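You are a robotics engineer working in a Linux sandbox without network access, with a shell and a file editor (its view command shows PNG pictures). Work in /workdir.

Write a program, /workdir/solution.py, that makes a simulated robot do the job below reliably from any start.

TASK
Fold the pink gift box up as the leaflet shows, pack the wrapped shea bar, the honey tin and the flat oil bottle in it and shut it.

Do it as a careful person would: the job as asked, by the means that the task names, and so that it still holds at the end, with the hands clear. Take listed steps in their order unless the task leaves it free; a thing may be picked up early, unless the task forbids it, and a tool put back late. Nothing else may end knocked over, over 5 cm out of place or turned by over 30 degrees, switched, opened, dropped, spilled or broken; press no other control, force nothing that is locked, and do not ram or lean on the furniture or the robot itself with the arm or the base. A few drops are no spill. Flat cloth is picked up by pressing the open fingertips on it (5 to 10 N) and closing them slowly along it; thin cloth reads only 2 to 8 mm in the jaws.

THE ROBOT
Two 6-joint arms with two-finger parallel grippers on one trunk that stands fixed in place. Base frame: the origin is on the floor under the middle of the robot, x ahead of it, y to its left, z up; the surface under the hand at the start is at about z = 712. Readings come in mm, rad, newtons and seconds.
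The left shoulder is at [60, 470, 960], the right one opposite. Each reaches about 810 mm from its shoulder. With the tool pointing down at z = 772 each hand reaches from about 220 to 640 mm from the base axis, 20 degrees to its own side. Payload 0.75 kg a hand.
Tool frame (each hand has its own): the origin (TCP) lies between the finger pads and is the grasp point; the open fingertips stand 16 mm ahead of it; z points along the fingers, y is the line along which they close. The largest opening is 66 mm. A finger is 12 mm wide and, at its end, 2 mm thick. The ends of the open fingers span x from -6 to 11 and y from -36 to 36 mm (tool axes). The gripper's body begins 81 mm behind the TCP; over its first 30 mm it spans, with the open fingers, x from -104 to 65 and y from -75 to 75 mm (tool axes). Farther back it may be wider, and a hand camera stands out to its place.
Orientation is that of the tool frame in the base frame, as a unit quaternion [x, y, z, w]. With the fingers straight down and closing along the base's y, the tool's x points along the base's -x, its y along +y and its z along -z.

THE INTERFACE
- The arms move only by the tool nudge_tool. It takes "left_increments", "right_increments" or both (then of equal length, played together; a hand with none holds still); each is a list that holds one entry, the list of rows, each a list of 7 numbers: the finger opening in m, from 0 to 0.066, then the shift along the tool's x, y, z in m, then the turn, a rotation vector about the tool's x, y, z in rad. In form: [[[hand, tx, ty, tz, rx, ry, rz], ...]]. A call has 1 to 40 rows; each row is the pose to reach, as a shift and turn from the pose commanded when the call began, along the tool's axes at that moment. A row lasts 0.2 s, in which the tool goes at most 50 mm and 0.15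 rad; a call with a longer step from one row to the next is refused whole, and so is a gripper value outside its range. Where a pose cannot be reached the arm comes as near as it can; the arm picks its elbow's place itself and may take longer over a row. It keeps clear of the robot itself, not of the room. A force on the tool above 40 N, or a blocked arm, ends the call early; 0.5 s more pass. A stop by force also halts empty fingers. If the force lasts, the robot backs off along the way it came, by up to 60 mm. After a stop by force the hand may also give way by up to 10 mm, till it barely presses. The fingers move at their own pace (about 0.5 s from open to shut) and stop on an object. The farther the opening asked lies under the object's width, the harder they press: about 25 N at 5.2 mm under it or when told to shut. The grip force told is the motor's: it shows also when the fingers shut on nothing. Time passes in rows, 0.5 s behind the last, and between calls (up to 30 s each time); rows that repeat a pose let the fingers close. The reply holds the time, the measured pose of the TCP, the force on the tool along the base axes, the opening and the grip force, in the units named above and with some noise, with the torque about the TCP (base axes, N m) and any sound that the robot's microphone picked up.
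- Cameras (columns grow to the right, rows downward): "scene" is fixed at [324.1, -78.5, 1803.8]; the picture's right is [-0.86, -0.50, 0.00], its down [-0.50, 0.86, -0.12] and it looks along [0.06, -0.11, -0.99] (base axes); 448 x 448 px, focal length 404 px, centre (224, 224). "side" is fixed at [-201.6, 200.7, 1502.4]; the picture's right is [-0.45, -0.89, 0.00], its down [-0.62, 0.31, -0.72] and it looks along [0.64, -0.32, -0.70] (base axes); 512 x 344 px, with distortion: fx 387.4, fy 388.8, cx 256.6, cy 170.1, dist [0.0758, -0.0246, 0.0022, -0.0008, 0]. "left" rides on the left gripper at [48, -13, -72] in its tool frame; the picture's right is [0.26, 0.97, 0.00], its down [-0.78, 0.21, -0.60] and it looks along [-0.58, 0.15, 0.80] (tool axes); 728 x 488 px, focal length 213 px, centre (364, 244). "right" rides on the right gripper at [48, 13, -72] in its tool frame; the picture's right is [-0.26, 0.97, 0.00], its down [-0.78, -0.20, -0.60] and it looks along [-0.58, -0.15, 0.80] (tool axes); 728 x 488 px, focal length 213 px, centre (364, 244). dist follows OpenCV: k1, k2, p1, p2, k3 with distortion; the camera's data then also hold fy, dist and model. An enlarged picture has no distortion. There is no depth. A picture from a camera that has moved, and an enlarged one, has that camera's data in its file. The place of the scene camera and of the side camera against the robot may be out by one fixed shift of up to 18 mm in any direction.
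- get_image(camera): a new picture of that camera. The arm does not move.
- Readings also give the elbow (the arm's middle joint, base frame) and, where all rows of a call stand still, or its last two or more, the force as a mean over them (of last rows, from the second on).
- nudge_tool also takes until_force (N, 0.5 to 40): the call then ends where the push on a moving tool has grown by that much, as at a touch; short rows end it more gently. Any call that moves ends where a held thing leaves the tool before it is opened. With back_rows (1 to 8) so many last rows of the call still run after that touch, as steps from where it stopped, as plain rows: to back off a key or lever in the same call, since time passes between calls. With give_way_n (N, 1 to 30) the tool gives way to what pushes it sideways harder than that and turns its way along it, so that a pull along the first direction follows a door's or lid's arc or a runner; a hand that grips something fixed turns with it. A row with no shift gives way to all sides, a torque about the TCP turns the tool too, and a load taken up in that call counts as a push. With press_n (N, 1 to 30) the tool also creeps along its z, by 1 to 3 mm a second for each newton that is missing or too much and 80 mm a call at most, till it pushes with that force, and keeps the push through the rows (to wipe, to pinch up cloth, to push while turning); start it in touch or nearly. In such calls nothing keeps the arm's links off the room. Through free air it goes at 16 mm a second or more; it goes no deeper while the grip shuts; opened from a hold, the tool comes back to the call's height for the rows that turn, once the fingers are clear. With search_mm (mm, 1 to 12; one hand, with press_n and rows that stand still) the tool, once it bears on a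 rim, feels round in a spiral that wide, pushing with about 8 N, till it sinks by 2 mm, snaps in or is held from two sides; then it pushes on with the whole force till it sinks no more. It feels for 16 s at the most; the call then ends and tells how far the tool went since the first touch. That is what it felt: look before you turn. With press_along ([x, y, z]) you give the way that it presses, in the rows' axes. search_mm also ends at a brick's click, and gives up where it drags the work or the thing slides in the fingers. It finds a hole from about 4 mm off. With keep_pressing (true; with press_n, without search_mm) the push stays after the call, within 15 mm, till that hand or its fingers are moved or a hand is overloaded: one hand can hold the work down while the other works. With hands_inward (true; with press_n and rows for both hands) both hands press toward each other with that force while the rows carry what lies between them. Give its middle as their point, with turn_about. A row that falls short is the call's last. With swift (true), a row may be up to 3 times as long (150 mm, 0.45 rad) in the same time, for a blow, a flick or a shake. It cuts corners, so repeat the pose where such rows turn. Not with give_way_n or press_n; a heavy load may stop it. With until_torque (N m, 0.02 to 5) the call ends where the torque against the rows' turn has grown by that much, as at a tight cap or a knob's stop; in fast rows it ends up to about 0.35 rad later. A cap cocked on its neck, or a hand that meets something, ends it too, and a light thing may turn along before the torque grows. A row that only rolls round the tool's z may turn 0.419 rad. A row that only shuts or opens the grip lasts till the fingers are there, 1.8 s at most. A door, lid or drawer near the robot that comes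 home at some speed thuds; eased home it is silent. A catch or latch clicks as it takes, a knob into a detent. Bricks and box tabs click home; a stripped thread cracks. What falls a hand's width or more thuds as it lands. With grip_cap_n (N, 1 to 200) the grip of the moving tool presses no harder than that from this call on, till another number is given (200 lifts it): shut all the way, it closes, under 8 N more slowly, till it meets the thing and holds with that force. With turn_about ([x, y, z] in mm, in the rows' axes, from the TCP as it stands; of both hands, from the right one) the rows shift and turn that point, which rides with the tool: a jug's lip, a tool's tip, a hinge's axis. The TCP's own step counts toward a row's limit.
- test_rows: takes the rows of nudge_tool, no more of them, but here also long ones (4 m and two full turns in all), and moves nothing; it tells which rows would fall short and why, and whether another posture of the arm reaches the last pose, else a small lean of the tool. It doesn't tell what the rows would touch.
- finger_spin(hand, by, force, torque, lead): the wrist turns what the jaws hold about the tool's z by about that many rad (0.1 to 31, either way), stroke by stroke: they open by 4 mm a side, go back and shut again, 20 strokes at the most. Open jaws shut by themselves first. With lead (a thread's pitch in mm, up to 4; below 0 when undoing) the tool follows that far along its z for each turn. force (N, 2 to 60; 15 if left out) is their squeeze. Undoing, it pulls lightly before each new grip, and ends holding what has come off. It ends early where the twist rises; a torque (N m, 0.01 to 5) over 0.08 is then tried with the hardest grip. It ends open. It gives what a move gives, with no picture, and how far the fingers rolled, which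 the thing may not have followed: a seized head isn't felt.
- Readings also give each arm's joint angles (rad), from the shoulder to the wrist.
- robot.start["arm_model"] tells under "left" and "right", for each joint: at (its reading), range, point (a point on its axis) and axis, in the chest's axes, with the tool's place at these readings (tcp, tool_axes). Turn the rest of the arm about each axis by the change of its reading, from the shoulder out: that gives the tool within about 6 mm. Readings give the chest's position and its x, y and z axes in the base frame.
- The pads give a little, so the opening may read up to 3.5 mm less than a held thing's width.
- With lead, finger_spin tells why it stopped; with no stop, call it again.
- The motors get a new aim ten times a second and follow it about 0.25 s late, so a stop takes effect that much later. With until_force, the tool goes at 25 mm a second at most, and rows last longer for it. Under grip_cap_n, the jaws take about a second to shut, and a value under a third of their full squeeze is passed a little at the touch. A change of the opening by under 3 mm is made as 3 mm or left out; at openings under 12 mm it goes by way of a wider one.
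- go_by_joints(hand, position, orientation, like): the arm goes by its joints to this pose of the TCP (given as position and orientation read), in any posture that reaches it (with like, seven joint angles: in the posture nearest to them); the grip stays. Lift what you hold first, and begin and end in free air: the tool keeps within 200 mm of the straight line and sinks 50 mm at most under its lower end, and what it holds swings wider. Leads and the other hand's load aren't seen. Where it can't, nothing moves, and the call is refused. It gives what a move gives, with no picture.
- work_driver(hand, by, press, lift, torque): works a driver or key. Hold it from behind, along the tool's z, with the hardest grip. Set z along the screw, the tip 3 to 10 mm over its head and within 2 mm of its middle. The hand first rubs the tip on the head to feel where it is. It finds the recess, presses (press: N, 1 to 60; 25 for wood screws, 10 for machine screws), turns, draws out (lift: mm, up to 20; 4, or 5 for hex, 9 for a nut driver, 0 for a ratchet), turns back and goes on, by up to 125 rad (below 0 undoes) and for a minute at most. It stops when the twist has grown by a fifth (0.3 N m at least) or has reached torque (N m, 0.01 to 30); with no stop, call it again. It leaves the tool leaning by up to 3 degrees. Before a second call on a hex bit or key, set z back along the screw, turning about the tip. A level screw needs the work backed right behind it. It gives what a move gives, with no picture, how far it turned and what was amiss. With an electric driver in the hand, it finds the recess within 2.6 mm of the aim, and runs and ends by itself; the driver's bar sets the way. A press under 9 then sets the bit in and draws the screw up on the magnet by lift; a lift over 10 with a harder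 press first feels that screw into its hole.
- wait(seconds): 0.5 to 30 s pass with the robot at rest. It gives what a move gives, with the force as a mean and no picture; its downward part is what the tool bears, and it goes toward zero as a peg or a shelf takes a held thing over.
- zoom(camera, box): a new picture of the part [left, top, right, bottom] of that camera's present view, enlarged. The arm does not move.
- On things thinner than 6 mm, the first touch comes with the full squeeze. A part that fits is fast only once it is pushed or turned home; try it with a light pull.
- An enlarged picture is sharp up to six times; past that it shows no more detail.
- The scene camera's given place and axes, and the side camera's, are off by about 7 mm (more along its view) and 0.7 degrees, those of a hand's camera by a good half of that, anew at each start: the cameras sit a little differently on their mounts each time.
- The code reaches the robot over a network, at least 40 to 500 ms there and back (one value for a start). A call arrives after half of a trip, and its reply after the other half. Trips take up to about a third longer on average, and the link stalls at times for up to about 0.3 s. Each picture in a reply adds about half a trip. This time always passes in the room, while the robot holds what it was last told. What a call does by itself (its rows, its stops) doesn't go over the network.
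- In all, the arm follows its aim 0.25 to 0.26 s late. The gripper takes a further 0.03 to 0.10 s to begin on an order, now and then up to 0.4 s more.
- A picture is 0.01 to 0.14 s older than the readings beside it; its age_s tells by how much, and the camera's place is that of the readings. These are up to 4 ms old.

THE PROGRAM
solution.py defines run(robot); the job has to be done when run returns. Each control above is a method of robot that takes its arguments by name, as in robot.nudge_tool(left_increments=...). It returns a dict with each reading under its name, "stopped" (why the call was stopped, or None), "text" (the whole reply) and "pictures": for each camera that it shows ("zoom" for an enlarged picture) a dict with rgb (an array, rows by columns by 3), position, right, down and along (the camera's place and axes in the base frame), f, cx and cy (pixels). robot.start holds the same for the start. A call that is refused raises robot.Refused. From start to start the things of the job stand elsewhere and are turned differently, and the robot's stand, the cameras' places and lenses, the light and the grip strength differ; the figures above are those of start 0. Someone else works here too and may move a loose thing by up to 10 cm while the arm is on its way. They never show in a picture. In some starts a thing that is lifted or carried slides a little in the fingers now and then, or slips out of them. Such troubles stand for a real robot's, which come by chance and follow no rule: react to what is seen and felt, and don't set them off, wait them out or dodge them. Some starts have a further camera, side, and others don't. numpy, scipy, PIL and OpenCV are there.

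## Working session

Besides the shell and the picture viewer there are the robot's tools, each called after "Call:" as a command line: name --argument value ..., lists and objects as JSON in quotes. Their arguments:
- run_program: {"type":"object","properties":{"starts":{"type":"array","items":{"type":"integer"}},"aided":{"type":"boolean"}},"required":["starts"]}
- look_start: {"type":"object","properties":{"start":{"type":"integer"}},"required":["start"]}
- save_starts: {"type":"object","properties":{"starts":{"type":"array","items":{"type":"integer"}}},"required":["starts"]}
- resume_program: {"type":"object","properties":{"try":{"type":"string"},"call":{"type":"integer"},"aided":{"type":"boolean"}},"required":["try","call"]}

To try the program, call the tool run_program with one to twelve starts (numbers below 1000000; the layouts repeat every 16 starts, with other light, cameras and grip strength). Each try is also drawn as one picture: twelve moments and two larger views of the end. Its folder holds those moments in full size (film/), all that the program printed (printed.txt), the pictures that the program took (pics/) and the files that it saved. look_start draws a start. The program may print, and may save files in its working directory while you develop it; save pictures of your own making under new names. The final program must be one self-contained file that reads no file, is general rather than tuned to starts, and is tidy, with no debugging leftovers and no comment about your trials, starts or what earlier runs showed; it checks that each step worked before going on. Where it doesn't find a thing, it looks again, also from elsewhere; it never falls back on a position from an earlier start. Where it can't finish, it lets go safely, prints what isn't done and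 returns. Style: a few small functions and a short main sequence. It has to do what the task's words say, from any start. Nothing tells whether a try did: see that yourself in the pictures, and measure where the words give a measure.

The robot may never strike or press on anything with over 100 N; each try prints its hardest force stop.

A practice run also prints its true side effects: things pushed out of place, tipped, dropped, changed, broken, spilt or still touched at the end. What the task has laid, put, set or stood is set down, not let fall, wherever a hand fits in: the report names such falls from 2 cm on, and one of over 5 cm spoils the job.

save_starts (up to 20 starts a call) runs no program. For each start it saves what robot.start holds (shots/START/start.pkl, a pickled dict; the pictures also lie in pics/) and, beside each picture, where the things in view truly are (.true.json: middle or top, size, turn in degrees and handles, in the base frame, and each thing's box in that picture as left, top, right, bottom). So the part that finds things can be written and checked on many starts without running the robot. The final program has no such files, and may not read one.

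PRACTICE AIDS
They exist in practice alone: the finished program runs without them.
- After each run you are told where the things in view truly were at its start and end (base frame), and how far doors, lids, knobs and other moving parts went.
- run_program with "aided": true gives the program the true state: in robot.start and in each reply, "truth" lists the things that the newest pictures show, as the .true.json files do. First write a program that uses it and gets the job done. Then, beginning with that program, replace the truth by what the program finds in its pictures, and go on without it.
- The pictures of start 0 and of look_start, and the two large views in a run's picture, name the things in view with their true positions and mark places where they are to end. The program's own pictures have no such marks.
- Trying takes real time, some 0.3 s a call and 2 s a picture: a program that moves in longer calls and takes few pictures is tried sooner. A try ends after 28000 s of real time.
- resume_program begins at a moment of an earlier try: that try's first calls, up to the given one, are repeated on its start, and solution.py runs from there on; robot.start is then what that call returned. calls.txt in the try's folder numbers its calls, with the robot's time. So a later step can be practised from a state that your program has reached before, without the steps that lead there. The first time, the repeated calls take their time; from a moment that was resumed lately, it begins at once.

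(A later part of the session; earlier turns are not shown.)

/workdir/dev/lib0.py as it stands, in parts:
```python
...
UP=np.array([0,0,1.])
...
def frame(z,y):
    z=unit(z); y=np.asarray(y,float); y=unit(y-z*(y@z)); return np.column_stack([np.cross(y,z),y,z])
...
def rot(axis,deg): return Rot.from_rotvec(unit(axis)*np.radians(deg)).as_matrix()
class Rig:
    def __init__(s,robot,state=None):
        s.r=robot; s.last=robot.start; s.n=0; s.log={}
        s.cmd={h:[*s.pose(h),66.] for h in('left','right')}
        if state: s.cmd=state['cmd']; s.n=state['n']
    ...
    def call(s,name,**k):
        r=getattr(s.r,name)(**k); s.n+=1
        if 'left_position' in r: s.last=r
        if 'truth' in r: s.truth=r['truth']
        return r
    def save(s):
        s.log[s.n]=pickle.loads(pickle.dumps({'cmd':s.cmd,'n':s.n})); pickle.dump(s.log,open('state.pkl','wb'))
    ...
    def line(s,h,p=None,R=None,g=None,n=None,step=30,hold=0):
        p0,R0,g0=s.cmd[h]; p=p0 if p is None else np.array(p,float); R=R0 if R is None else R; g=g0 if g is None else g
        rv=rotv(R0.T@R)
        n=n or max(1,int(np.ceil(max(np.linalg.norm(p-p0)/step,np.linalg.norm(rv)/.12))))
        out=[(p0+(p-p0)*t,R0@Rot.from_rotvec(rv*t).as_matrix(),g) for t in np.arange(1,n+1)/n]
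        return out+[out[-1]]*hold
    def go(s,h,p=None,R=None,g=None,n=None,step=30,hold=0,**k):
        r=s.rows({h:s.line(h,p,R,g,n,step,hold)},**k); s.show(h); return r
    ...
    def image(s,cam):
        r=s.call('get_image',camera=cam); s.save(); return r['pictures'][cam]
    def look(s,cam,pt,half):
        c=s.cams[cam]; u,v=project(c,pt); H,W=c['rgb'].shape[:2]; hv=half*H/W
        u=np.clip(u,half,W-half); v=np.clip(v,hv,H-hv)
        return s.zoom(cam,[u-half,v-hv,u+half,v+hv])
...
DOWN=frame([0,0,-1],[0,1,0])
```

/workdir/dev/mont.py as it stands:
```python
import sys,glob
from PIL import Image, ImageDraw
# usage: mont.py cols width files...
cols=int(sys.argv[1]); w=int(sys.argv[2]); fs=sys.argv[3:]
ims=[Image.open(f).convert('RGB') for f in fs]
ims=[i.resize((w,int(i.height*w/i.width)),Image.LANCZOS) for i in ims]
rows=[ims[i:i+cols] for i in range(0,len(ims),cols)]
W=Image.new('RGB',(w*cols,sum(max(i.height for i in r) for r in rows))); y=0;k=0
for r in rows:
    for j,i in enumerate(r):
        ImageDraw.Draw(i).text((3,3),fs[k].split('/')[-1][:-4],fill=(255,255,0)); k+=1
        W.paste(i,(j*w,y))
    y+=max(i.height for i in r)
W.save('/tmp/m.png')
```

View /tmp/m.png

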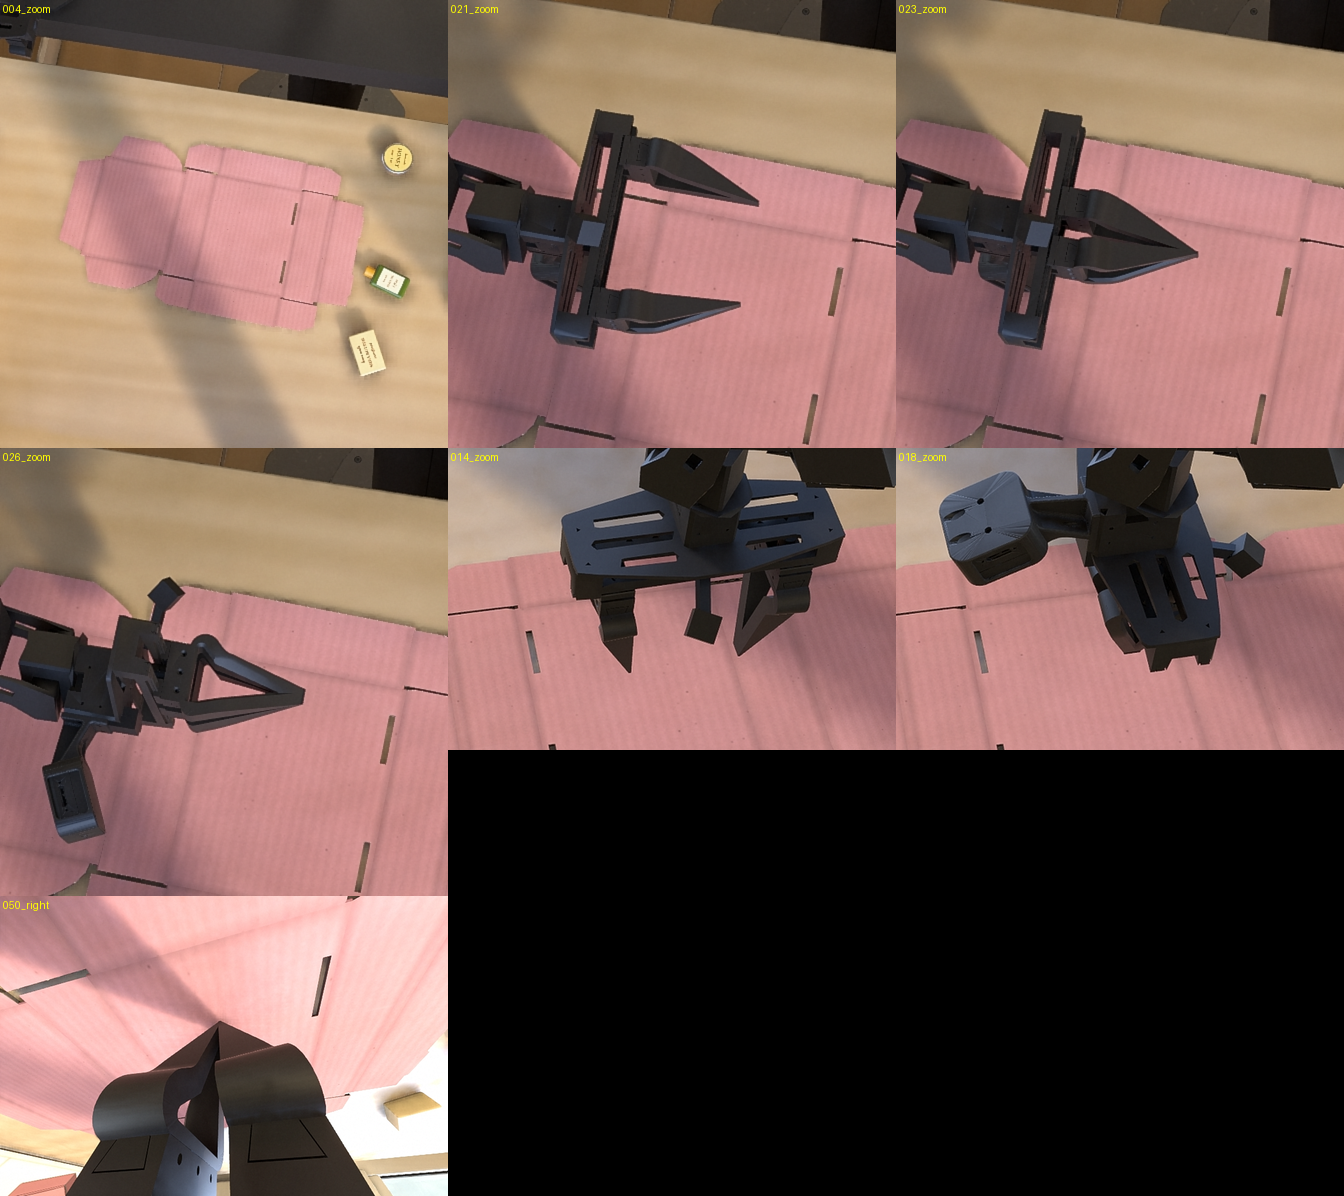

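```bash
cd /workdir; cat > dev/tools.py <<'E'
import json,numpy as np,cv2
from PIL import Image
def load(p):
    c=json.load(open(p.replace('.png','.json')))
    for k in('position','right','down','along'): c[k]=np.array(c[k],float)
    c['rgb']=np.array(Image.open(p).convert('RGB')); return c
def project(c,P):
    d=np.asarray(P,float)-c['position']; z=d@c['along']
    return np.stack([c['cx']+c['f']*(d@c['right'])/z,c['cy']+c['f']*(d@c['down'])/z],-1)
E
python3 - <<'E'
import sys;sys.path.insert(0,'dev')
from tools import *
S=3
xs,ys=np.meshgrid(np.arange(-195*S,315*S)/S,np.arange(-155*S,155*S)/S) # picture x = box y, picture y= box x
a=np.radians(178);ex=np.array([np.cos(a),np.sin(a),0]);ey=np.array([-np.sin(a),np.cos(a),0])
P=np.array([432,-93,715.])+ys[...,None]*ex+xs[...,None]*ey
out=np.zeros(xs.shape+(3,),np.uint8)
for i in range(4,11):
    c=load(f'runs/003_start15/pics/{i:03d}_zoom.png');uv=project(c,P).astype(np.float32)
    m=(uv>1).all(-1)&(uv<446).all(-1);w=cv2.remap(c['rgb'],uv[...,0],uv[...,1],cv2.INTER_CUBIC);out[m]=w[m]
np.save('/tmp/blank.npy',out)
Image.fromarray(out).save('/tmp/m.png')
f=out.astype(float);m=((f[...,0]-f[...,1])/(f.sum(-1)+1)>0.085)&(f[...,2]>0.85*f[...,1])
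m=cv2.morphologyEx(m.astype(np.uint8),cv2.MORPH_OPEN,np.ones((3,3)))
cs,_=cv2.findContours(m,cv2.RETR_LIST,cv2.CHAIN_APPROX_NONE)
for c in sorted(cs,key=len)[-3:]:
    p=cv2.approxPolyDP(c,2.2,True)[:,0]/S+[-195,-155]
    print(np.round(p[:,::-1],1).tolist())
E
```

```text
[[20.3, -45.0], [54.7, -44.3], [56.3, -46.7], [55.0, -48.3], [23.0, -49.0], [20.7, -48.3]]
[[-74.0, -47.7], [-73.3, -45.0], [-38.7, -45.0], [-38.0, -46.0], [-39.0, -48.7], [-73.3, -49.3]]
[[-88.0, -153.7], [-73.7, -153.7], [-70.3, -156.7], [-39.7, -156.3], [-37.7, -153.7], [20.0, -153.0], [23.7, -156.0], [54.3, -155.7], [56.3, -153.0], [71.7, -152.7], [74.7, -102.0], [78.3, -101.7], [79.3, -99.7], [81.3, -108.7], [112.7, -108.7], [122.7, -89.3], [123.0, -75.3], [122.0, -74.7], [123.0, -72.7], [123.0, -62.3], [122.0, -62.0], [123.0, -61.0], [122.7, -51.3], [124.7, -49.0], [124.7, -13.7], [123.7, -13.0], [124.7, -12.0], [124.7, -2.7], [123.7, -2.3], [124.7, -1.7], [124.7, 0.3], [123.7, 0.7], [124.7, 3.0], [123.7, 4.3], [124.7, 7.0], [124.7, 14.7], [123.7, 15.3], [124.7, 16.7], [124.7, 18.7], [123.7, 19.0], [124.7, 20.3], [124.7, 32.7], [123.7, 33.0], [124.7, 47.3], [123.7, 47.7], [124.3, 50.3], [123.3, 51.7], [124.3, 52.7], [124.3, 77.0], [123.3, 78.3], [124.3, 82.3], [124.0, 86.0], [122.3, 88.0], [122.3, 108.0], [121.3, 108.3], [122.3, 110.0], [122.3, 121.3], [121.0, 122.3], [121.3, 123.7], [118.3, 129.3], [117.0, 129.7], [117.7, 131.3], [115.7, 133.0], [116.0, 134.7], [111.7, 141.3], [85.0, 141.3], [79.3, 140.3], [78.7, 123.0], [79.7, 121.7], [79.0, 110.0], [80.0, 108.7], [78.7, 99.7], [80.0, 97.0], [79.0, 95.7], [79.7, 89.3], [78.3, 87.3], [76.7, 91.3], [77.7, 114.0], [76.0, 114.7], [77.0, 115.3], [77.0, 118.3], [75.7, 118.7], [77.0, 119.7], [77.0, 121.0], [75.7, 121.7], [77.0, 122.0], [76.0, 123.7],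 [77.3, 124.0], [76.0, 126.3], [77.0, 126.7], [77.3, 129.0], [76.0, 132.3], [77.3, 136.0], [76.3, 138.0], [72.7, 138.7], [72.3, 142.0], [73.3, 143.3], [82.0, 146.3], [87.3, 150.0], [93.3, 156.3], [102.7, 169.7], [111.3, 186.3], [111.7, 201.7], [110.7, 202.3], [111.7, 204.0], [111.7, 229.7], [110.7, 233.7], [110.7, 247.0], [72.7, 263.0], [71.7, 269.3], [66.3, 271.0], [57.7, 301.0], [54.0, 309.0], [-74.3, 308.7], [-76.3, 305.0], [-86.3, 270.7], [-93.0, 268.0], [-92.7, 262.7], [-130.0, 247.3], [-131.3, 245.3], [-130.7, 186.3], [-125.7, 177.3], [-126.0, 176.0], [-124.3, 175.0], [-124.0, 172.7], [-122.3, 171.0], [-122.3, 169.3], [-120.7, 168.7], [-119.7, 165.0], [-113.3, 156.0], [-105.7, 148.3], [-97.7, 143.7], [-93.3, 143.0], [-92.0, 138.7], [-96.0, 137.0], [-95.0, 135.0], [-96.7, 132.7], [-96.0, 114.7], [-94.3, 113.0], [-96.0, 111.3], [-96.0, 104.0], [-94.7, 104.0], [-95.7, 103.3], [-94.7, 101.3], [-95.7, 101.0], [-95.0, 98.3], [-96.3, 92.7], [-94.7, 91.7], [-95.0, 88.3], [-97.0, 89.3], [-97.3, 134.7], [-98.7, 135.0], [-98.3, 140.0], [-131.0, 140.0], [-141.0, 120.0], [-140.7, 87.0], [-142.7, 84.3], [-141.7, 35.3], [-142.7, 9.0], [-141.7, 2.7], [-142.0, -51.7], [-139.7, -53.7], [-140.0, -90.7], [-129.3, -110.3], [-98.0, -110.0], [-96.0, -96.3], [-96.0, -102.7], [-92.7, -102.7], [-91.0, -106.0], [-91.3, -113.3], [-90.3, -128.3], [-89.0, -132.3], [-89.7, -136.7]]
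```

View /tmp/m.png

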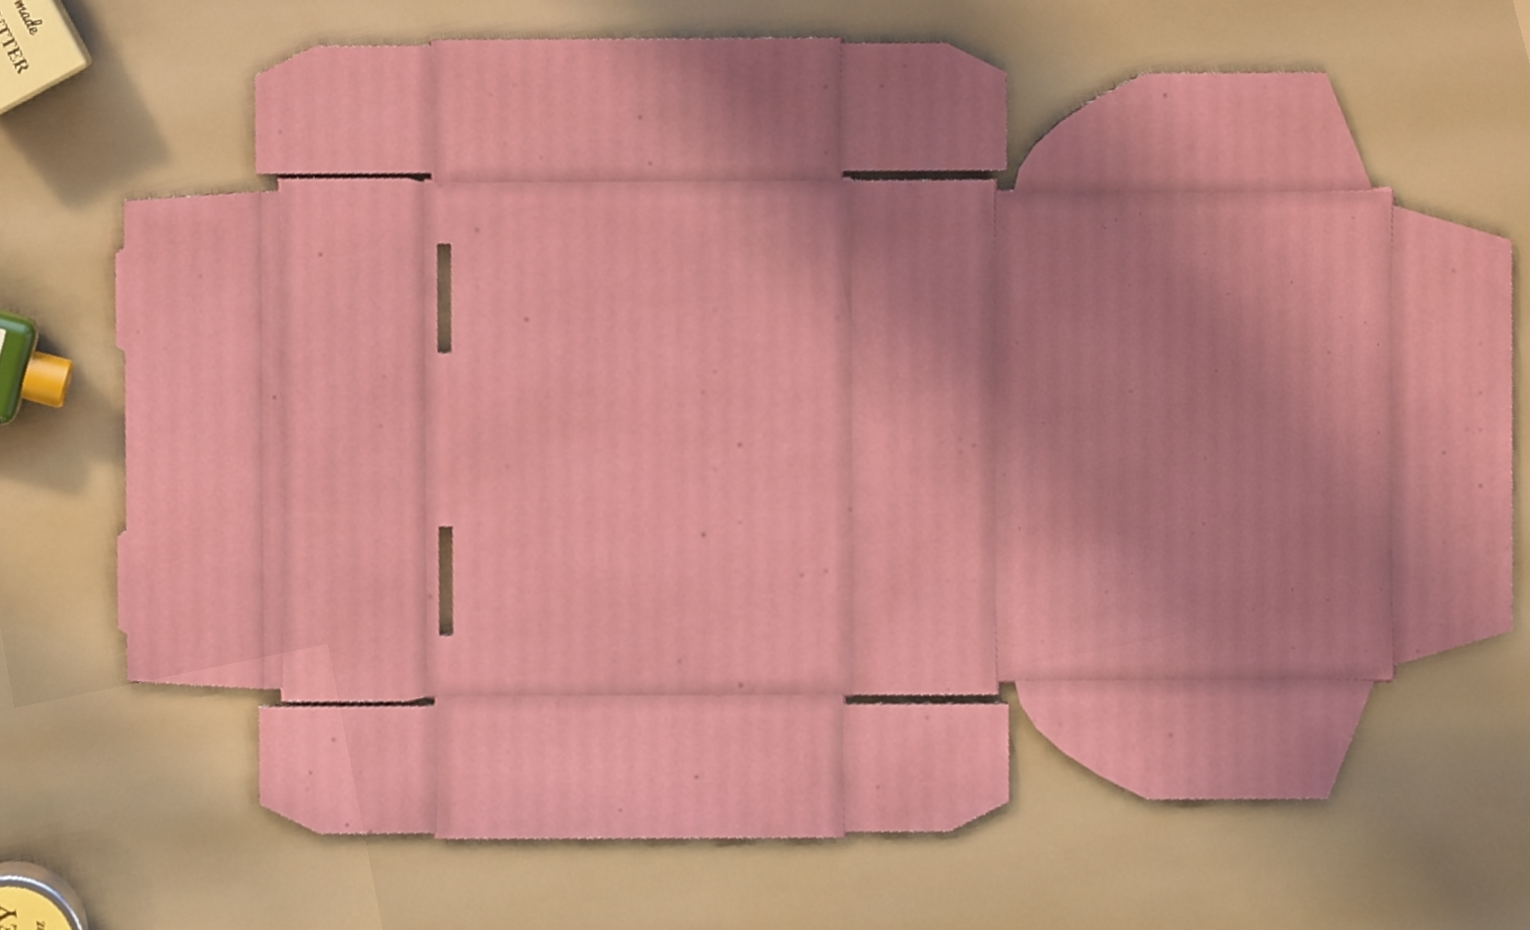

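```bash
cd /workdir; cat >> dev/lib0.py <<'E'
SHORT={'left side':'LS','right side':'RS','left front ear':'LFE','right front ear':'RFE','left back ear':'LBE','right back ear':'RBE','front wall':'FW','wall top':'WT','inner wall':'IW','back wall':'BW','lid':'LID','lid flap':'FLAP','left lid wing':'LW','right lid wing':'RW'}
def tr(g,tag=''):
    t=g.truth; t=t['things'] if isinstance(t,dict) else t
    d={x['name']:x for x in t}; b=d.get('pink gift box')
    print('   T',tag,(b['centre'],b['yaw'],b['tilt']) if b else None,' '.join('%s=%d'%(v,d['pink gift box '+k]['now']) for k,v in SHORT.items() if 'pink gift box '+k in d))
    return d
def lean(az,tilt,roll=0):
    """tool pointing down, its wrist leaning towards azimuth az; roll 0: fingers close across the lean, camera on top"""
    a=np.radians(az); u=np.array([np.cos(a),np.sin(a),0]); t=np.radians(tilt)
    z=-u*np.sin(t)-UP*np.cos(t)
    return frame(z,np.cross(u,UP))@rot([0,0,1],roll)
def tip(p,R,y=0): return np.array(p,float)-R@np.array([0,y,16.])
def resume(robot,run,call):
    import glob
    st=pickle.load(open(glob.glob('/workdir/runs/%03d_*/state.pkl'%run)[0],'rb'))[call]
    g=Rig.__new__(Rig); g.r=robot; g.last=robot.start; g.log={}; g.cmd=st['cmd']; g.n=st['n']; g.truth=robot.start.get('truth')
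    return g
E
cat dev/lib0.py > solution.py; cat >> solution.py <<'E'
def run(robot):
    g=Rig(robot); g.cams=robot.start['pictures']
    RL=lean(100,35); RR=lean(-110,30)
    print(RL,RR)
    g.go('right',[280,-200,850],RR,g=0)
    g.go('left',tip([420,-50,800],RL),RL,g=0)
    g.go('left',tip([420,-50,700],RL),until_force=5)
    g.go('left',g.cmd['left'][0]-[0,0,15])
    g.go('right',tip([275,-110,740],RR))
    g.go('right',tip([275,-110,700],RR),until_force=5)
    g.look('scene',[380,-90,713],70); tr(g)
    p=g.cmd['right'][0].copy()
    for dx,dz in((10,0),(15,0),(20,0),(25,0),(28,3),(28,8),(28,13),(30,18),(35,23),(45,28),(55,30),(65,30),(75,33),(60,33),(30,33)):
        g.go('right',p+[dx,0,dz]); tr(g)
        if dz in(13,30): g.look('scene',[380,-90,713],70); tr(g)
    g.call('wait',seconds=10); tr(g)
    g.look('side',[380,-90,713],70); tr(g)
E
```

```text
(no output)
```

Call:
run_program --starts '[15]' --aided true

```text
start 15: the program ran to its end; ended at 50 s after 27 calls; force stops 0; side effects: kit box is still touched; picture: runs/004_start15/film.png
truly, at the start (base frame, mm): pink gift box middle [432.0, -93.0, 713.0], turned 178.0 degrees; wrapped shea bar middle [586.0, 116.0, 722.0], turned -154.0 degrees; pink gift box inside top [432.0, -94.0, 715.0], turned 178.0 degrees; honey tin middle [274.0, 125.0, 722.0], turned -2.0 degrees; flat oil bottle middle [470.0, 131.0, 721.0], turned 162.0 degrees; pink gift box right side middle [321.0, -88.0, 713.0], turned to 0.0 degrees (shut 90.0, open 0.0); pink gift box right front ear middle [325.0, 9.0, 713.0], turned to -0.0 degrees (shut 90.0, open 0.0); pink gift box right back ear middle [317.0, -183.0, 713.0], turned to 0.0 degrees (shut 90.0, open 0.0); pink gift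 box front wall middle [436.0, 3.0, 713.0], turned to -0.0 degrees (shut 90.0, open 0.0); pink gift box back wall middle [428.0, -188.0, 713.0], turned to -0.0 degrees (shut 90.0, open 0.0); pink gift box wall top middle [437.0, 30.0, 713.0], turned to -0.0 degrees (shut 90.0, open 0.0); pink gift box inner wall middle [438.0, 57.0, 713.0], turned to 0.0 degrees (shut 90.0, open 0.0); pink gift box right lid wing middle [324.0, -278.0, 713.0], turned to 0.0 degrees (shut 90.0, open 0.0); pink gift box left side middle [542.0, -97.0, 713.0], turned to 0.0 degrees (shut 90.0, open 0.0); blue dish middle [396.0, 270.0, 719.0], turned 0.0 degrees; pink gift box lid middle [424.0, -279.0, 713.0], turned to -0.0 degrees (shut 90.0, open 0.0)
truly, at the end (base frame, mm): pink gift box middle [435.0, -98.0, 713.0], turned 178.0 degrees; wrapped shea bar middle [586.0, 116.0, 722.0], turned -154.0 degrees; pink gift box inside top [435.0, -100.0, 715.0], turned 178.0 degrees; honey tin middle [274.0, 125.0, 722.0], turned -2.0 degrees; flat oil bottle middle [470.0, 131.0, 721.0], turned 162.0 degrees; pink gift box front wall middle [439.0, -3.0, 714.0], turned to 0.0 degrees (shut 90.0, open 0.0); pink gift box right side middle [324.0, -94.0, 714.0], turned to 0.0 degrees (shut 90.0, open 0.0); pink gift box wall top middle [440.0, 25.0, 714.0], turned to -0.0 degrees (shut 90.0, open 0.0); pink gift box right back ear middle [320.0, -189.0, 714.0], turned to 0.0 degrees (shut 90.0, open 0.0); pink gift box inner wall middle [441.0, 52.0, 714.0], turned to -0.0 degrees (shut 90.0, open 0.0); pink gift box right front ear middle [328.0, 4.0, 714.0], turned to 0.0 degrees (shut 90.0, open 0.0); pink gift box left front ear middle [549.0, -6.0, 714.0], turned to 0.0 degrees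 (shut 90.0, open 0.0); pink gift box left side middle [545.0, -103.0, 714.0], turned to 0.0 degrees (shut 90.0, open 0.0); pink gift box back wall middle [431.0, -194.0, 713.0], turned to 0.0 degrees (shut 90.0, open 0.0); pink gift box right lid wing middle [327.0, -283.0, 714.0], turned to 0.0 degrees (shut 90.0, open 0.0); pink gift box left back ear middle [541.0, -198.0, 714.0], turned to 0.0 degrees (shut 90.0, open 0.0)
truly, parts that move: pink gift box right side turns from 90 (shut) to 0 (open) degrees: 0 at the start, 0 to 0 on the way, 0 at the end; pink gift box right front ear turns from 90 (shut) to 0 (open) degrees: -0 at the start, -0 to -0 on the way, 0 at the end; pink gift box right back ear turns from 90 (shut) to 0 (open) degrees: 0 at the start, 0 to 0 on the way, 0 at the end; pink gift box front wall turns from 90 (shut) to 0 (open) degrees: -0 at the start, -0 to -0 on the way, 0 at the end; pink gift box back wall turns from 90 (shut) to 0 (open) degrees: -0 at the start, -0 to -0 on the way, 0 at the end; pink gift box wall top turns from 90 (shut) to 0 (open) degrees: -0 at the start, -0 to -0 on the way, -0 at the end; pink gift box inner wall turns from 90 (shut) to 0 (open) degrees: 0 at the start, 0 to 0 on the way, -0 at the end; pink gift box right lid wing turns from 90 (shut) to 0 (open) degrees: 0 at the start, 0 to 0 on the way, 0 at the end
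5.8 
   T  ([435.0, -98.0, 713.0], 178.0, 0) LS=0 RS=0 LFE=0 RFE=0 LBE=0 RBE=0 FW=0 WT=0 IW=0 BW=0 RW=0
14 right t=26.3 cmd [ 301.9 -117.7  742.9] err [-4.1  1.5 -5.7] [-0.4  0.5  0.4] F [0.9, 1.9, -2.9] w 0.0 26.0 
   T  ([435.0, -98.0, 713.0], 178.0, 0) LS=0 RS=0 LFE=0 RFE=0 LBE=0 RBE=0 FW=0 WT=0 IW=0 BW=0 RW=0
   T  ([435.0, -98.0, 713.0], 178.0, 0) LS=0 RS=0 LFE=0 RFE=0 LBE=0 RBE=0 FW=0 WT=0 IW=0 BW=0 RW=0
16 right t=28.2 cmd [ 303.9 -117.7  747.9] err [-4.6  0.9 -4.8] [-0.4  0.5  0.4] F [0.8, 1.3, -3.0] w 0.0 26.0 
   T  ([435.0, -98.0, 713.0], 178.0, 0) LS=0 RS=0 LFE=0 RFE=0 LBE=0 RBE=0 FW=0 WT=0 IW=0 BW=0 RW=0
17 right t=29.4 cmd [ 308.9 -117.7  752.9] err [-5.8 -1.8 -6.4] [-0.8  0.8  0.3] F [0.4, 0.4, -1.3] w 0.0 26.4 
   T  ([435.0, -98.0, 713.0], 178.0, 0) LS=0 RS=0 LFE=0 RFE=0 LBE=0 RBE=0 FW=0 WT=0 IW=0 BW=0 RW=0
18 right t=30.6 cmd [ 318.9 -117.7  757.9] err [-6.  -1.5 -6. ] [-0.9  0.8  0.2] F [-0.5, 0.2, -1.8] w 0.0 25.8 
   T  ([435.0, -98.0, 713.0], 178.0, 0) LS=0 RS=0 LFE=0 RFE=0 LBE=0 RBE=0 FW=0 WT=0 IW=0 BW=0 RW=0
19 right t=31.9 cmd [ 328.9 -117.7  759.9] err [-6.4 -1.  -4.8] [-0.7  0.6  0.3] F [-0.3, -0.7, -1.0] w 0.0 26.0 
   T  ([435.0, -98.0, 713.0], 178.0, 0) LS=0 RS=0 LFE=0 RFE=0 LBE=0 RBE=0 FW=0 WT=0 IW=0 BW=0 RW=0
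   T  ([435.0, -98.0, 713.0], 178.0, 0) LS=0 RS=0 LFE=0 RFE=0 LBE=0 RBE=0 FW=0 WT=0 IW=0 BW=0 RW=0
21 right t=33.8 cmd [ 338.9 -117.7  759.9] err [-4.9  0.1  0.6] [-0.1  0.2  0.5] F [-2.3, -1.0, 1.0] w 0.0 25.6 
   T  ([435.0, -98.0, 713.0], 178.0, 0) LS=0 RS=0 LFE=0 RFE=0 LBE=0 RBE=0 FW=0 WT=0 IW=0 BW=0 RW=0
   T  ([435.0, -98.0, 713.0], 178.0, 0) LS=0 RS=0 LFE=0 RFE=0 LBE=0 RBE=0 FW=0 WT=0 IW=0 BW=0 RW=0
23 right t=35.7 cmd [ 348.9 -117.7  762.9] err [-4.3  2.1  2.8] [0.  0.1 0.2] F [-1.9, -2.3, 1.3] w 0.0 25.8 
   T  ([435.0, -98.0, 713.0], 178.0, 0) LS=0 RS=0 LFE=0 RFE=0 RBE=0 FW=0 WT=0 IW=0 BW=0 LID=0 RW=0
24 right t=36.9 cmd [ 333.9 -117.7  762.9] err [-0.1  1.6 -2.1] [ 0.1  0.3 -0. ] F [1.3, 0.2, -1.5] w 0.0 26.2 
   T  ([435.0, -98.0, 713.0], 178.0, 0) LS=0 RS=0 LFE=0 RFE=0 LBE=0 RBE=0 FW=0 WT=0 IW=0 BW=0 RW=0
25 right t=38.1 cmd [ 303.9 -117.7  762.9] err [-1.6  0.9 -4.5] [-0.3  0.4  0.3] F [1.2, 2.6, -1.7] w 0.0 25.5 
   T  ([435.0, -98.0, 713.0], 178.0, 0) LS=0 RS=0 LFE=0 RFE=0 LBE=0 RBE=0 FW=0 WT=0 IW=0 BW=0 RW=0
   T  ([435.0, -98.0, 713.0], 178.0, 0) LS=0 RS=0 LFE=0 RFE=0 LBE=0 RBE=0 FW=0 WT=0 IW=0 BW=0 RW=0
   T  ([435.0, -98.0, 713.0], 178.0, 0) LS=0 RS=0 LFE=0 RFE=0 LBE=0 RBE=0 FW=0 WT=0 IW=0 BW=0 RW=0
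```

```bash
cd /workdir; grep -v '^   T' runs/004_start15/printed.txt | cut -c1-150 | sed -n 6,20p; python3 dev/mont.py 3 448 runs/004_start15/pics/0{1,2,3}*_zoom.png | head; ls runs/004_start15/pics
```

```text
1 right t=3.1 cmd [ 280. -200.  850.] err [0.  2.3 0. ] [0.2 0.2 0.2] F [1.6, 2.2, -1.1] w 0.0 26.4 
2 left t=6.8 cmd [418.4 -41.  813.1] err [ 1.5  3.1 -1.2] [0.7 0.4 0.6] F [-2.9, 4.7, 0.8] w 0.0 25.5 
3 left t=11.3 cmd [420.9 -41.3 738.6] err [0. 0. 0.] [0. 0. 0.] F [1.3, -2.0, 2.5] w 0.0 25.9 stopped in row 4 (left hand): the force on the tool chan
4 left t=12.5 cmd [420.9 -41.3 723.6] err [ 1.2 -1.9 14.6] [-0.7 -0.3  0.1] F [-3.6, 5.9, 9.1] w 0.0 25.8 
5 right t=14.7 cmd [ 272.3 -117.5  753.9] err [ 0.4 -0.6  2.2] [ 0.1  0.3 -0.4] F [-0.3, -1.9, 1.9] w 0.0 25.3 
6 right t=17.1 cmd [ 273.9 -117.7  729.9] err [0. 0. 0.] [0. 0. 0.] F [0.9, 0.3, 0.9] w 0.0 25.8 stopped in row 2 (right hand): the force on the tool 
8 right t=19.1 cmd [ 283.9 -117.7  729.9] err [-4.2  2.   2. ] [ 0.1 -0.   0.3] F [-1.1, -1.6, 1.0] w 0.0 26.0 
9 right t=20.3 cmd [ 288.9 -117.7  729.9] err [-3.9  2.7  2.3] [ 0.  -0.2  0.4] F [-2.2, -1.7, 1.2] w 0.0 25.6 
10 right t=21.5 cmd [ 293.9 -117.7  729.9] err [-3.5  2.2  1.8] [ 0.1 -0.   0.3] F [-1.4, -1.1, 2.4] w 0.0 25.6 
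11 right t=22.8 cmd [ 298.9 -117.7  729.9] err [-4.1  2.9  2.4] [ 0.1 -0.1  0.5] F [-1.5, -1.3, 0.7] w 0.0 25.4 
12 right t=23.9 cmd [ 301.9 -117.7  732.9] err [-3.9  1.4 -0.7] [-0.1  0.2  0.5] F [-1.2, -1.6, -0.4] w 0.0 25.5 
13 right t=25.1 cmd [ 301.9 -117.7  737.9] err [-4.9  0.2 -6.2] [-0.7  0.6  0.4] F [0.7, 1.4, -2.1] w 0.0 25.8 
14 right t=26.3 cmd [ 301.9 -117.7  742.9] err [-4.1  1.5 -5.7] [-0.4  0.5  0.4] F [0.9, 1.9, -2.9] w 0.0 26.0 
16 right t=28.2 cmd [ 303.9 -117.7  747.9] err [-4.6  0.9 -4.8] [-0.4  0.5  0.4] F [0.8, 1.3, -3.0] w 0.0 26.0 
17 right t=29.4 cmd [ 308.9 -117.7  752.9] err [-5.8 -1.8 -6.4] [-0.8  0.8  0.3] F [0.4, 0.4, -1.3] w 0.0 26.4 
000_left.json
000_left.png
000_right.json
000_right.png
000_scene.json
000_scene.png
000_side.json
000_side.png
009_zoom.json
009_zoom.png
019_zoom.json
019_zoom.png
025_zoom.json
025_zoom.png
028_zoom.json
028_zoom.png
034_zoom.json
034_zoom.png
```

View /tmp/m.png

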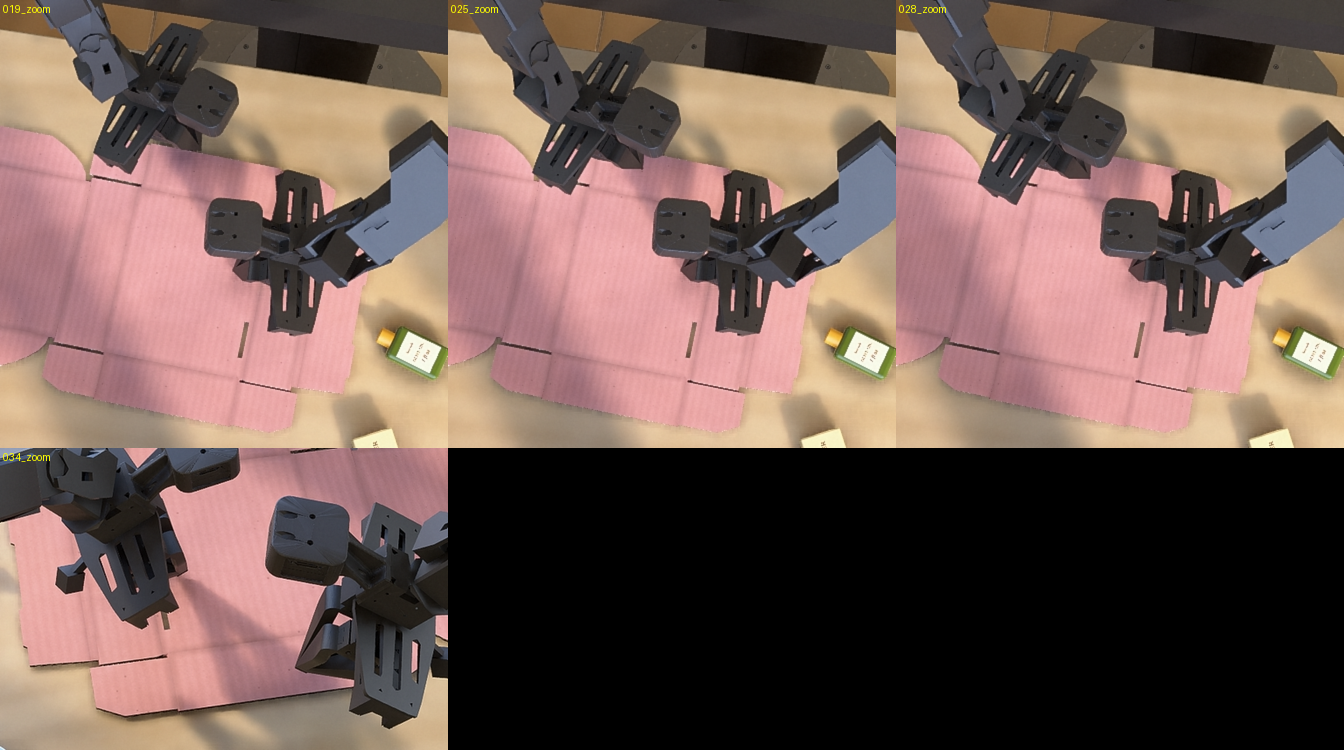

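```bash
cd /workdir; cat > dev/kin.py <<'E'
import numpy as np,pickle
from scipy.spatial.transform import Rotation as Rot
def rodr(a,t):
    K=np.array([[0,-a[2],a[1]],[a[2],0,-a[0]],[-a[1],a[0],0]]); return np.eye(3)+np.sin(t)*K+(1-np.cos(t))*K@K
class Kin:
    def __init__(s,m,chest=(0,0,960.)):
        k=[0,1,3,4,5,6]
        s.at=np.array(m['at'])[k]; s.pt=np.array(m['point'])[k]+chest; s.ax=np.array(m['axis'])[k]; s.ax/=np.linalg.norm(s.ax,axis=1)[:,None]
        s.tcp=np.array(m['tcp'])+chest; s.R0=Rot.from_matrix(np.array(m['tool_axes']).T).as_matrix(); s.rng=np.array(m['range'])[k]
    def fk(s,q,full=False):
        R=np.eye(3);t=np.zeros(3);P=[];A=[];Rs=[]
        for i in range(6):
            P.append(R@s.pt[i]+t);A.append(R@s.ax[i])
            r=rodr(s.ax[i],q[i]-s.at[i]); t=t+R@(s.pt[i]-r@s.pt[i]); R=R@r; Rs.append((R,t))
        if full: return R@s.tcp+t,R@s.R0,np.array(P),np.array(A),Rs
        return R@s.tcp+t,R@s.R0
    def ik(s,p,R,q,it=40):
        q=np.array(q,float)
        for _ in range(it):
            p0,R0,P,A,_r=s.fk(q,True)
            e=np.r_[p-p0,200*Rot.from_matrix(R@R0.T).as_rotvec()]
            if np.linalg.norm(e)<.05: break
            J=np.vstack([np.cross(A,p0-P).T,200*A.T])
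            d=np.linalg.solve(J.T@J+25*np.eye(6),J.T@e); d*=min(1,.4/np.abs(d).max())
            q=np.clip(q+d,s.rng[:,0],s.rng[:,1])
        return q,np.linalg.norm(e)
def q6(r,h): return np.array(r[h+'_joint angles'])[[0,1,3,4,5,6]]
E
cat >> dev/lib0.py <<'E'
import builtins
_LOG=open('log.txt','w')
def print(*a,**k): builtins.print(*a,**k,file=_LOG,flush=True)
E
cat dev/lib0.py dev/kin.py > solution.py; cat >> solution.py <<'E'
def run(robot):
    g=Rig(robot); g.cams=robot.start['pictures']; rng=np.random.default_rng(1); data=[]
    tr(g); b=[t for t in robot.start['truth'] if t['name']=='pink gift box'][0]
    home={'right':[300,-420,1000],'left':[300,380,1000]}
    for h in home: g.go(h,home[h],DOWN)
    for k in range(2): data.append(('scene',g.look('scene',np.array(b['centre'])+[0,-60,0],110-k*30),None))
    for h in home:
        K=Kin(robot.start['arm_model'][h]); sg=1 if h=='left' else -1; n=0
        while n<26:
            p=np.array([rng.uniform(300,520),sg*rng.uniform(-100,230),rng.uniform(800,900)])
            R=lean(sg*rng.uniform(60,180),rng.uniform(0,45),rng.uniform(-100,100))
            c=p+R@[48,0,-72]; d=R@[-.58,0,.8]
            if d[2]>-.4: continue
            hit=c+d*(712-c[2])/d[2]
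            if np.linalg.norm(hit[:2]-np.array(b['centre'][:2])+[0,30])>170: continue
            q=q6(g.last,h); ok=True
            path=g.line(h,p,R)
            for pp,RR,_ in path:
                q2,e=K.ik(pp,RR,q); ok&=e<.5 and np.abs(q2-q).max()<.4 and q2[2]>.3; q=q2
                if not ok: break
            if not ok or len(path)>38: continue
            g.go(h,p,R,g=[66,0,30][n%3],hold=1); n+=1
            data.append((h,g.image(h),{k:v for k,v in g.last.items() if k not in('pictures','truth','text')}))
        g.go(h,home[h],DOWN)
    pickle.dump((data,robot.start['arm_model'],b),open('cal.pkl','wb'))
E
```

```text
(no output)
```

Call:
run_program --starts '[15,3]' --aided true

```text
start 15: the program crashed; ended at 0 s after 0 calls; force stops 0; side effects: none; picture: runs/005_start15/film.png
truly, at the start (base frame, mm): pink gift box middle [432.0, -93.0, 713.0], turned 178.0 degrees; wrapped shea bar middle [586.0, 116.0, 722.0], turned -154.0 degrees; pink gift box inside top [432.0, -94.0, 715.0], turned 178.0 degrees; honey tin middle [274.0, 125.0, 722.0], turned -2.0 degrees; flat oil bottle middle [470.0, 131.0, 721.0], turned 162.0 degrees; pink gift box right side middle [321.0, -88.0, 713.0], turned to 0.0 degrees (shut 90.0, open 0.0); pink gift box right front ear middle [325.0, 9.0, 713.0], turned to -0.0 degrees (shut 90.0, open 0.0); pink gift box right back ear middle [317.0, -183.0, 713.0], turned to 0.0 degrees (shut 90.0, open 0.0); pink gift box front wall middle [436.0, 3.0, 713.0], turned to -0.0 degrees (shut 90.0, open 0.0); pink gift box back wall middle [428.0, -188.0, 713.0], turned to -0.0 degrees (shut 90.0, open 0.0); pink gift box wall top middle [437.0, 30.0, 713.0], turned to -0.0 degrees (shut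 90.0, open 0.0); pink gift box inner wall middle [438.0, 57.0, 713.0], turned to 0.0 degrees (shut 90.0, open 0.0); pink gift box right lid wing middle [324.0, -278.0, 713.0], turned to 0.0 degrees (shut 90.0, open 0.0); pink gift box left side middle [542.0, -97.0, 713.0], turned to 0.0 degrees (shut 90.0, open 0.0); blue dish middle [396.0, 270.0, 719.0], turned 0.0 degrees; pink gift box lid middle [424.0, -279.0, 713.0], turned to -0.0 degrees (shut 90.0, open 0.0)
truly, at the end (base frame, mm): pink gift box middle [432.0, -93.0, 713.0], turned 178.0 degrees; wrapped shea bar middle [586.0, 116.0, 722.0], turned -154.0 degrees; pink gift box inside top [432.0, -94.0, 715.0], turned 178.0 degrees; honey tin middle [274.0, 125.0, 722.0], turned -2.0 degrees; flat oil bottle middle [470.0, 131.0, 721.0], turned 162.0 degrees; pink gift box right side middle [321.0, -88.0, 713.0], turned to 0.0 degrees (shut 90.0, open 0.0); pink gift box right front ear middle [325.0, 9.0, 713.0], turned to -0.0 degrees (shut 90.0, open 0.0); pink gift box right back ear middle [317.0, -183.0, 713.0], turned to 0.0 degrees (shut 90.0, open 0.0); pink gift box front wall middle [436.0, 3.0, 713.0], turned to -0.0 degrees (shut 90.0, open 0.0); pink gift box back wall middle [428.0, -188.0, 713.0], turned to -0.0 degrees (shut 90.0, open 0.0); pink gift box wall top middle [437.0, 30.0, 713.0], turned to -0.0 degrees (shut 90.0, open 0.0); pink gift box inner wall middle [438.0, 57.0, 713.0], turned to 0.0 degrees (shut 90.0, open 0.0); pink gift box right lid wing middle [324.0, -278.0, 713.0], turned to 0.0 degrees (shut 90.0, open 0.0); pink gift box left side middle [542.0, -97.0, 713.0], turned to 0.0 degrees (shut 90.0, open 0.0); blue dish middle [396.0, 270.0, 719.0], turned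 0.0 degrees; pink gift box lid middle [424.0, -279.0, 713.0], turned to -0.0 degrees (shut 90.0, open 0.0)
truly, parts that move: pink gift box right side turns from 90 (shut) to 0 (open) degrees: 0 at the start, 0 to 0 on the way, 0 at the end; pink gift box right front ear turns from 90 (shut) to 0 (open) degrees: -0 at the start, -0 to -0 on the way, -0 at the end; pink gift box right back ear turns from 90 (shut) to 0 (open) degrees: 0 at the start, 0 to 0 on the way, 0 at the end; pink gift box front wall turns from 90 (shut) to 0 (open) degrees: -0 at the start, -0 to -0 on the way, -0 at the end; pink gift box back wall turns from 90 (shut) to 0 (open) degrees: -0 at the start, -0 to -0 on the way, -0 at the end; pink gift box wall top turns from 90 (shut) to 0 (open) degrees: -0 at the start, -0 to -0 on the way, -0 at the end; pink gift box inner wall turns from 90 (shut) to 0 (open) degrees: 0 at the start, 0 to 0 on the way, 0 at the end; pink gift box right lid wing turns from 90 (shut) to 0 (open) degrees: 0 at the start, 0 to 0 on the way, 0 at the end
Traceback (most recent call last):
  File "solution.py", line 106, in run
    tr(g); b=[t for t in robot.start['truth'] if t['name']=='pink gift box'][0]
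    ~~^^^
  File "solution.py", line 59, in tr
    t=g.truth; t=t['things'] if isinstance(t,dict) else t
      ^^^^^^^
AttributeError: 'Rig' object has no attribute 'truth'

start 3: the program crashed; ended at 0 s after 0 calls; force stops 0; side effects: none; picture: runs/005_start3/film.png
truly, at the start (base frame, mm): pink gift box middle [354.0, -92.0, 713.0], turned 180.0 degrees; wrapped shea bar middle [573.0, 36.0, 722.0], turned 21.0 degrees; pink gift box inside top [354.0, -93.0, 715.0], turned 180.0 degrees; honey tin middle [335.0, 146.0, 722.0], turned -177.0 degrees; flat oil bottle middle [488.0, 104.0, 721.0], turned 157.0 degrees; blue dish middle [346.0, 270.0, 719.0], turned 0.0 degrees; white bowl middle [406.0, 400.0, 744.0], turned 0.0 degrees; beeswax candle middle [246.0, 385.0, 732.0], turned 0.0 degrees; pink gift box inner wall middle [355.0, 59.0, 713.0], turned to 0.0 degrees (shut 90.0, open 0.0); pink gift box back wall middle [354.0, -187.0, 713.0], turned to -0.0 degrees (shut 90.0, open 0.0); pink gift box wall top middle [355.0, 32.0, 713.0], turned to -0.0 degrees (shut 90.0, open 0.0); pink gift box right side middle [243.0, -91.0, 713.0], turned to 0.0 degrees (shut 90.0, open 0.0); pink gift box front wall middle [355.0, 4.0, 713.0], turned to -0.0 degrees (shut 90.0, open 0.0); pink gift box right back ear middle [243.0, -186.0, 713.0], turned to 0.0 degrees (shut 90.0, open 0.0); pink gift box left side middle [465.0, -92.0, 713.0], turned to 0.0 degrees (shut 90.0, open 0.0); pink gift box right front ear middle [244.0, 6.0, 713.0], turned to -0.0 degrees (shut 90.0, open 0.0)
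truly, at the end (base frame, mm): pink gift box middle [354.0, -92.0, 713.0], turned 180.0 degrees; wrapped shea bar middle [573.0, 36.0, 722.0], turned 21.0 degrees; pink gift box inside top [354.0, -93.0, 715.0], turned 180.0 degrees; honey tin middle [335.0, 146.0, 722.0], turned -177.0 degrees; flat oil bottle middle [488.0, 104.0, 721.0], turned 157.0 degrees; blue dish middle [346.0, 270.0, 719.0], turned 0.0 degrees; white bowl middle [406.0, 400.0, 744.0], turned 0.0 degrees; beeswax candle middle [246.0, 385.0, 732.0], turned 0.0 degrees; pink gift box inner wall middle [355.0, 59.0, 713.0], turned to 0.0 degrees (shut 90.0, open 0.0); pink gift box back wall middle [354.0, -187.0, 713.0], turned to -0.0 degrees (shut 90.0, open 0.0); pink gift box wall top middle [355.0, 32.0, 713.0], turned to -0.0 degrees (shut 90.0, open 0.0); pink gift box right side middle [243.0, -91.0, 713.0], turned to 0.0 degrees (shut 90.0, open 0.0); pink gift box front wall middle [355.0, 4.0, 713.0], turned to -0.0 degrees (shut 90.0, open 0.0); pink gift box right back ear middle [243.0, -186.0, 713.0], turned to 0.0 degrees (shut 90.0, open 0.0); pink gift box left side middle [465.0, -92.0, 713.0], turned to 0.0 degrees (shut 90.0, open 0.0); pink gift box right front ear middle [244.0, 6.0, 713.0], turned to -0.0 degrees (shut 90.0, open 0.0)
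truly, parts that move: pink gift box inner wall turns from 90 (shut) to 0 (open) degrees: 0 at the start, 0 to 0 on the way, 0 at the end; pink gift box back wall turns from 90 (shut) to 0 (open) degrees: -0 at the start, -0 to -0 on the way, -0 at the end; pink gift box wall top turns from 90 (shut) to 0 (open) degrees: -0 at the start, -0 to -0 on the way, -0 at the end; pink gift box right side turns from 90 (shut) to 0 (open) degrees: 0 at the start, 0 to 0 on the way, 0 at the end; pink gift box front wall turns from 90 (shut) to 0 (open) degrees: -0 at the start, -0 to -0 on the way, -0 at the end; pink gift box right back ear turns from 90 (shut) to 0 (open) degrees: 0 at the start, 0 to 0 on the way, 0 at the end; pink gift box left side turns from 90 (shut) to 0 (open) degrees: 0 at the start, 0 to 0 on the way, 0 at the end; pink gift box right front ear turns from 90 (shut) to 0 (open) degrees: -0 at the start, -0 to -0 on the way, -0 at the end
Traceback (most recent call last):
  File "solution.py", line 106, in run
    tr(g); b=[t for t in robot.start['truth'] if t['name']=='pink gift box'][0]
    ~~^^^
  File "solution.py", line 59, in tr
    t=g.truth; t=t['things'] if isinstance(t,dict) else t
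      ^^^^^^^
AttributeError: 'Rig' object has no attribute 'truth'
```

```bash
cd /workdir; ls runs; python3 dev/mont.py 4 364 $(ls runs/005*/pics/*right.png | sed -n 2,9p) $(ls runs/006*/pics/*left.png | sed -n 2,9p)
```

```text
002_start0
003_start15
004_start15
005_start15
005_start3ls: cannot access 'runs/006*/pics/*left.png': No such file or directory
```

View /tmp/m.png

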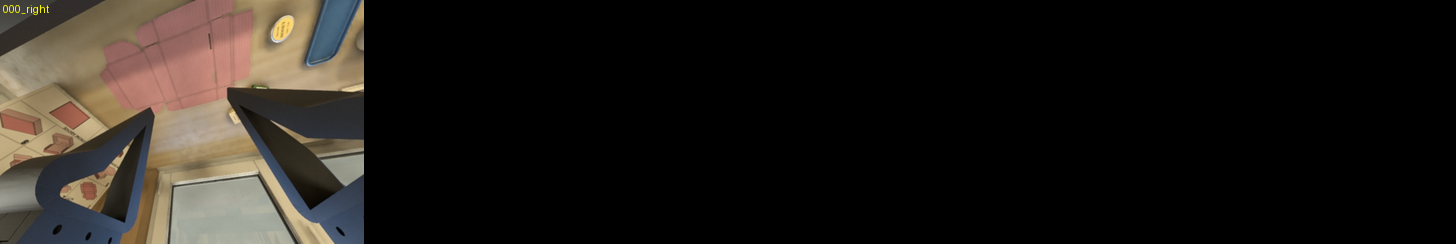

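```bash
cd /workdir; sed -i "s/s.r=robot; s.last=robot.start; s.n=0; s.log={}/s.r=robot; s.last=robot.start; s.n=0; s.log={}; s.truth=robot.start.get('truth')/" dev/lib0.py solution.py
```

```text
(no output)
```

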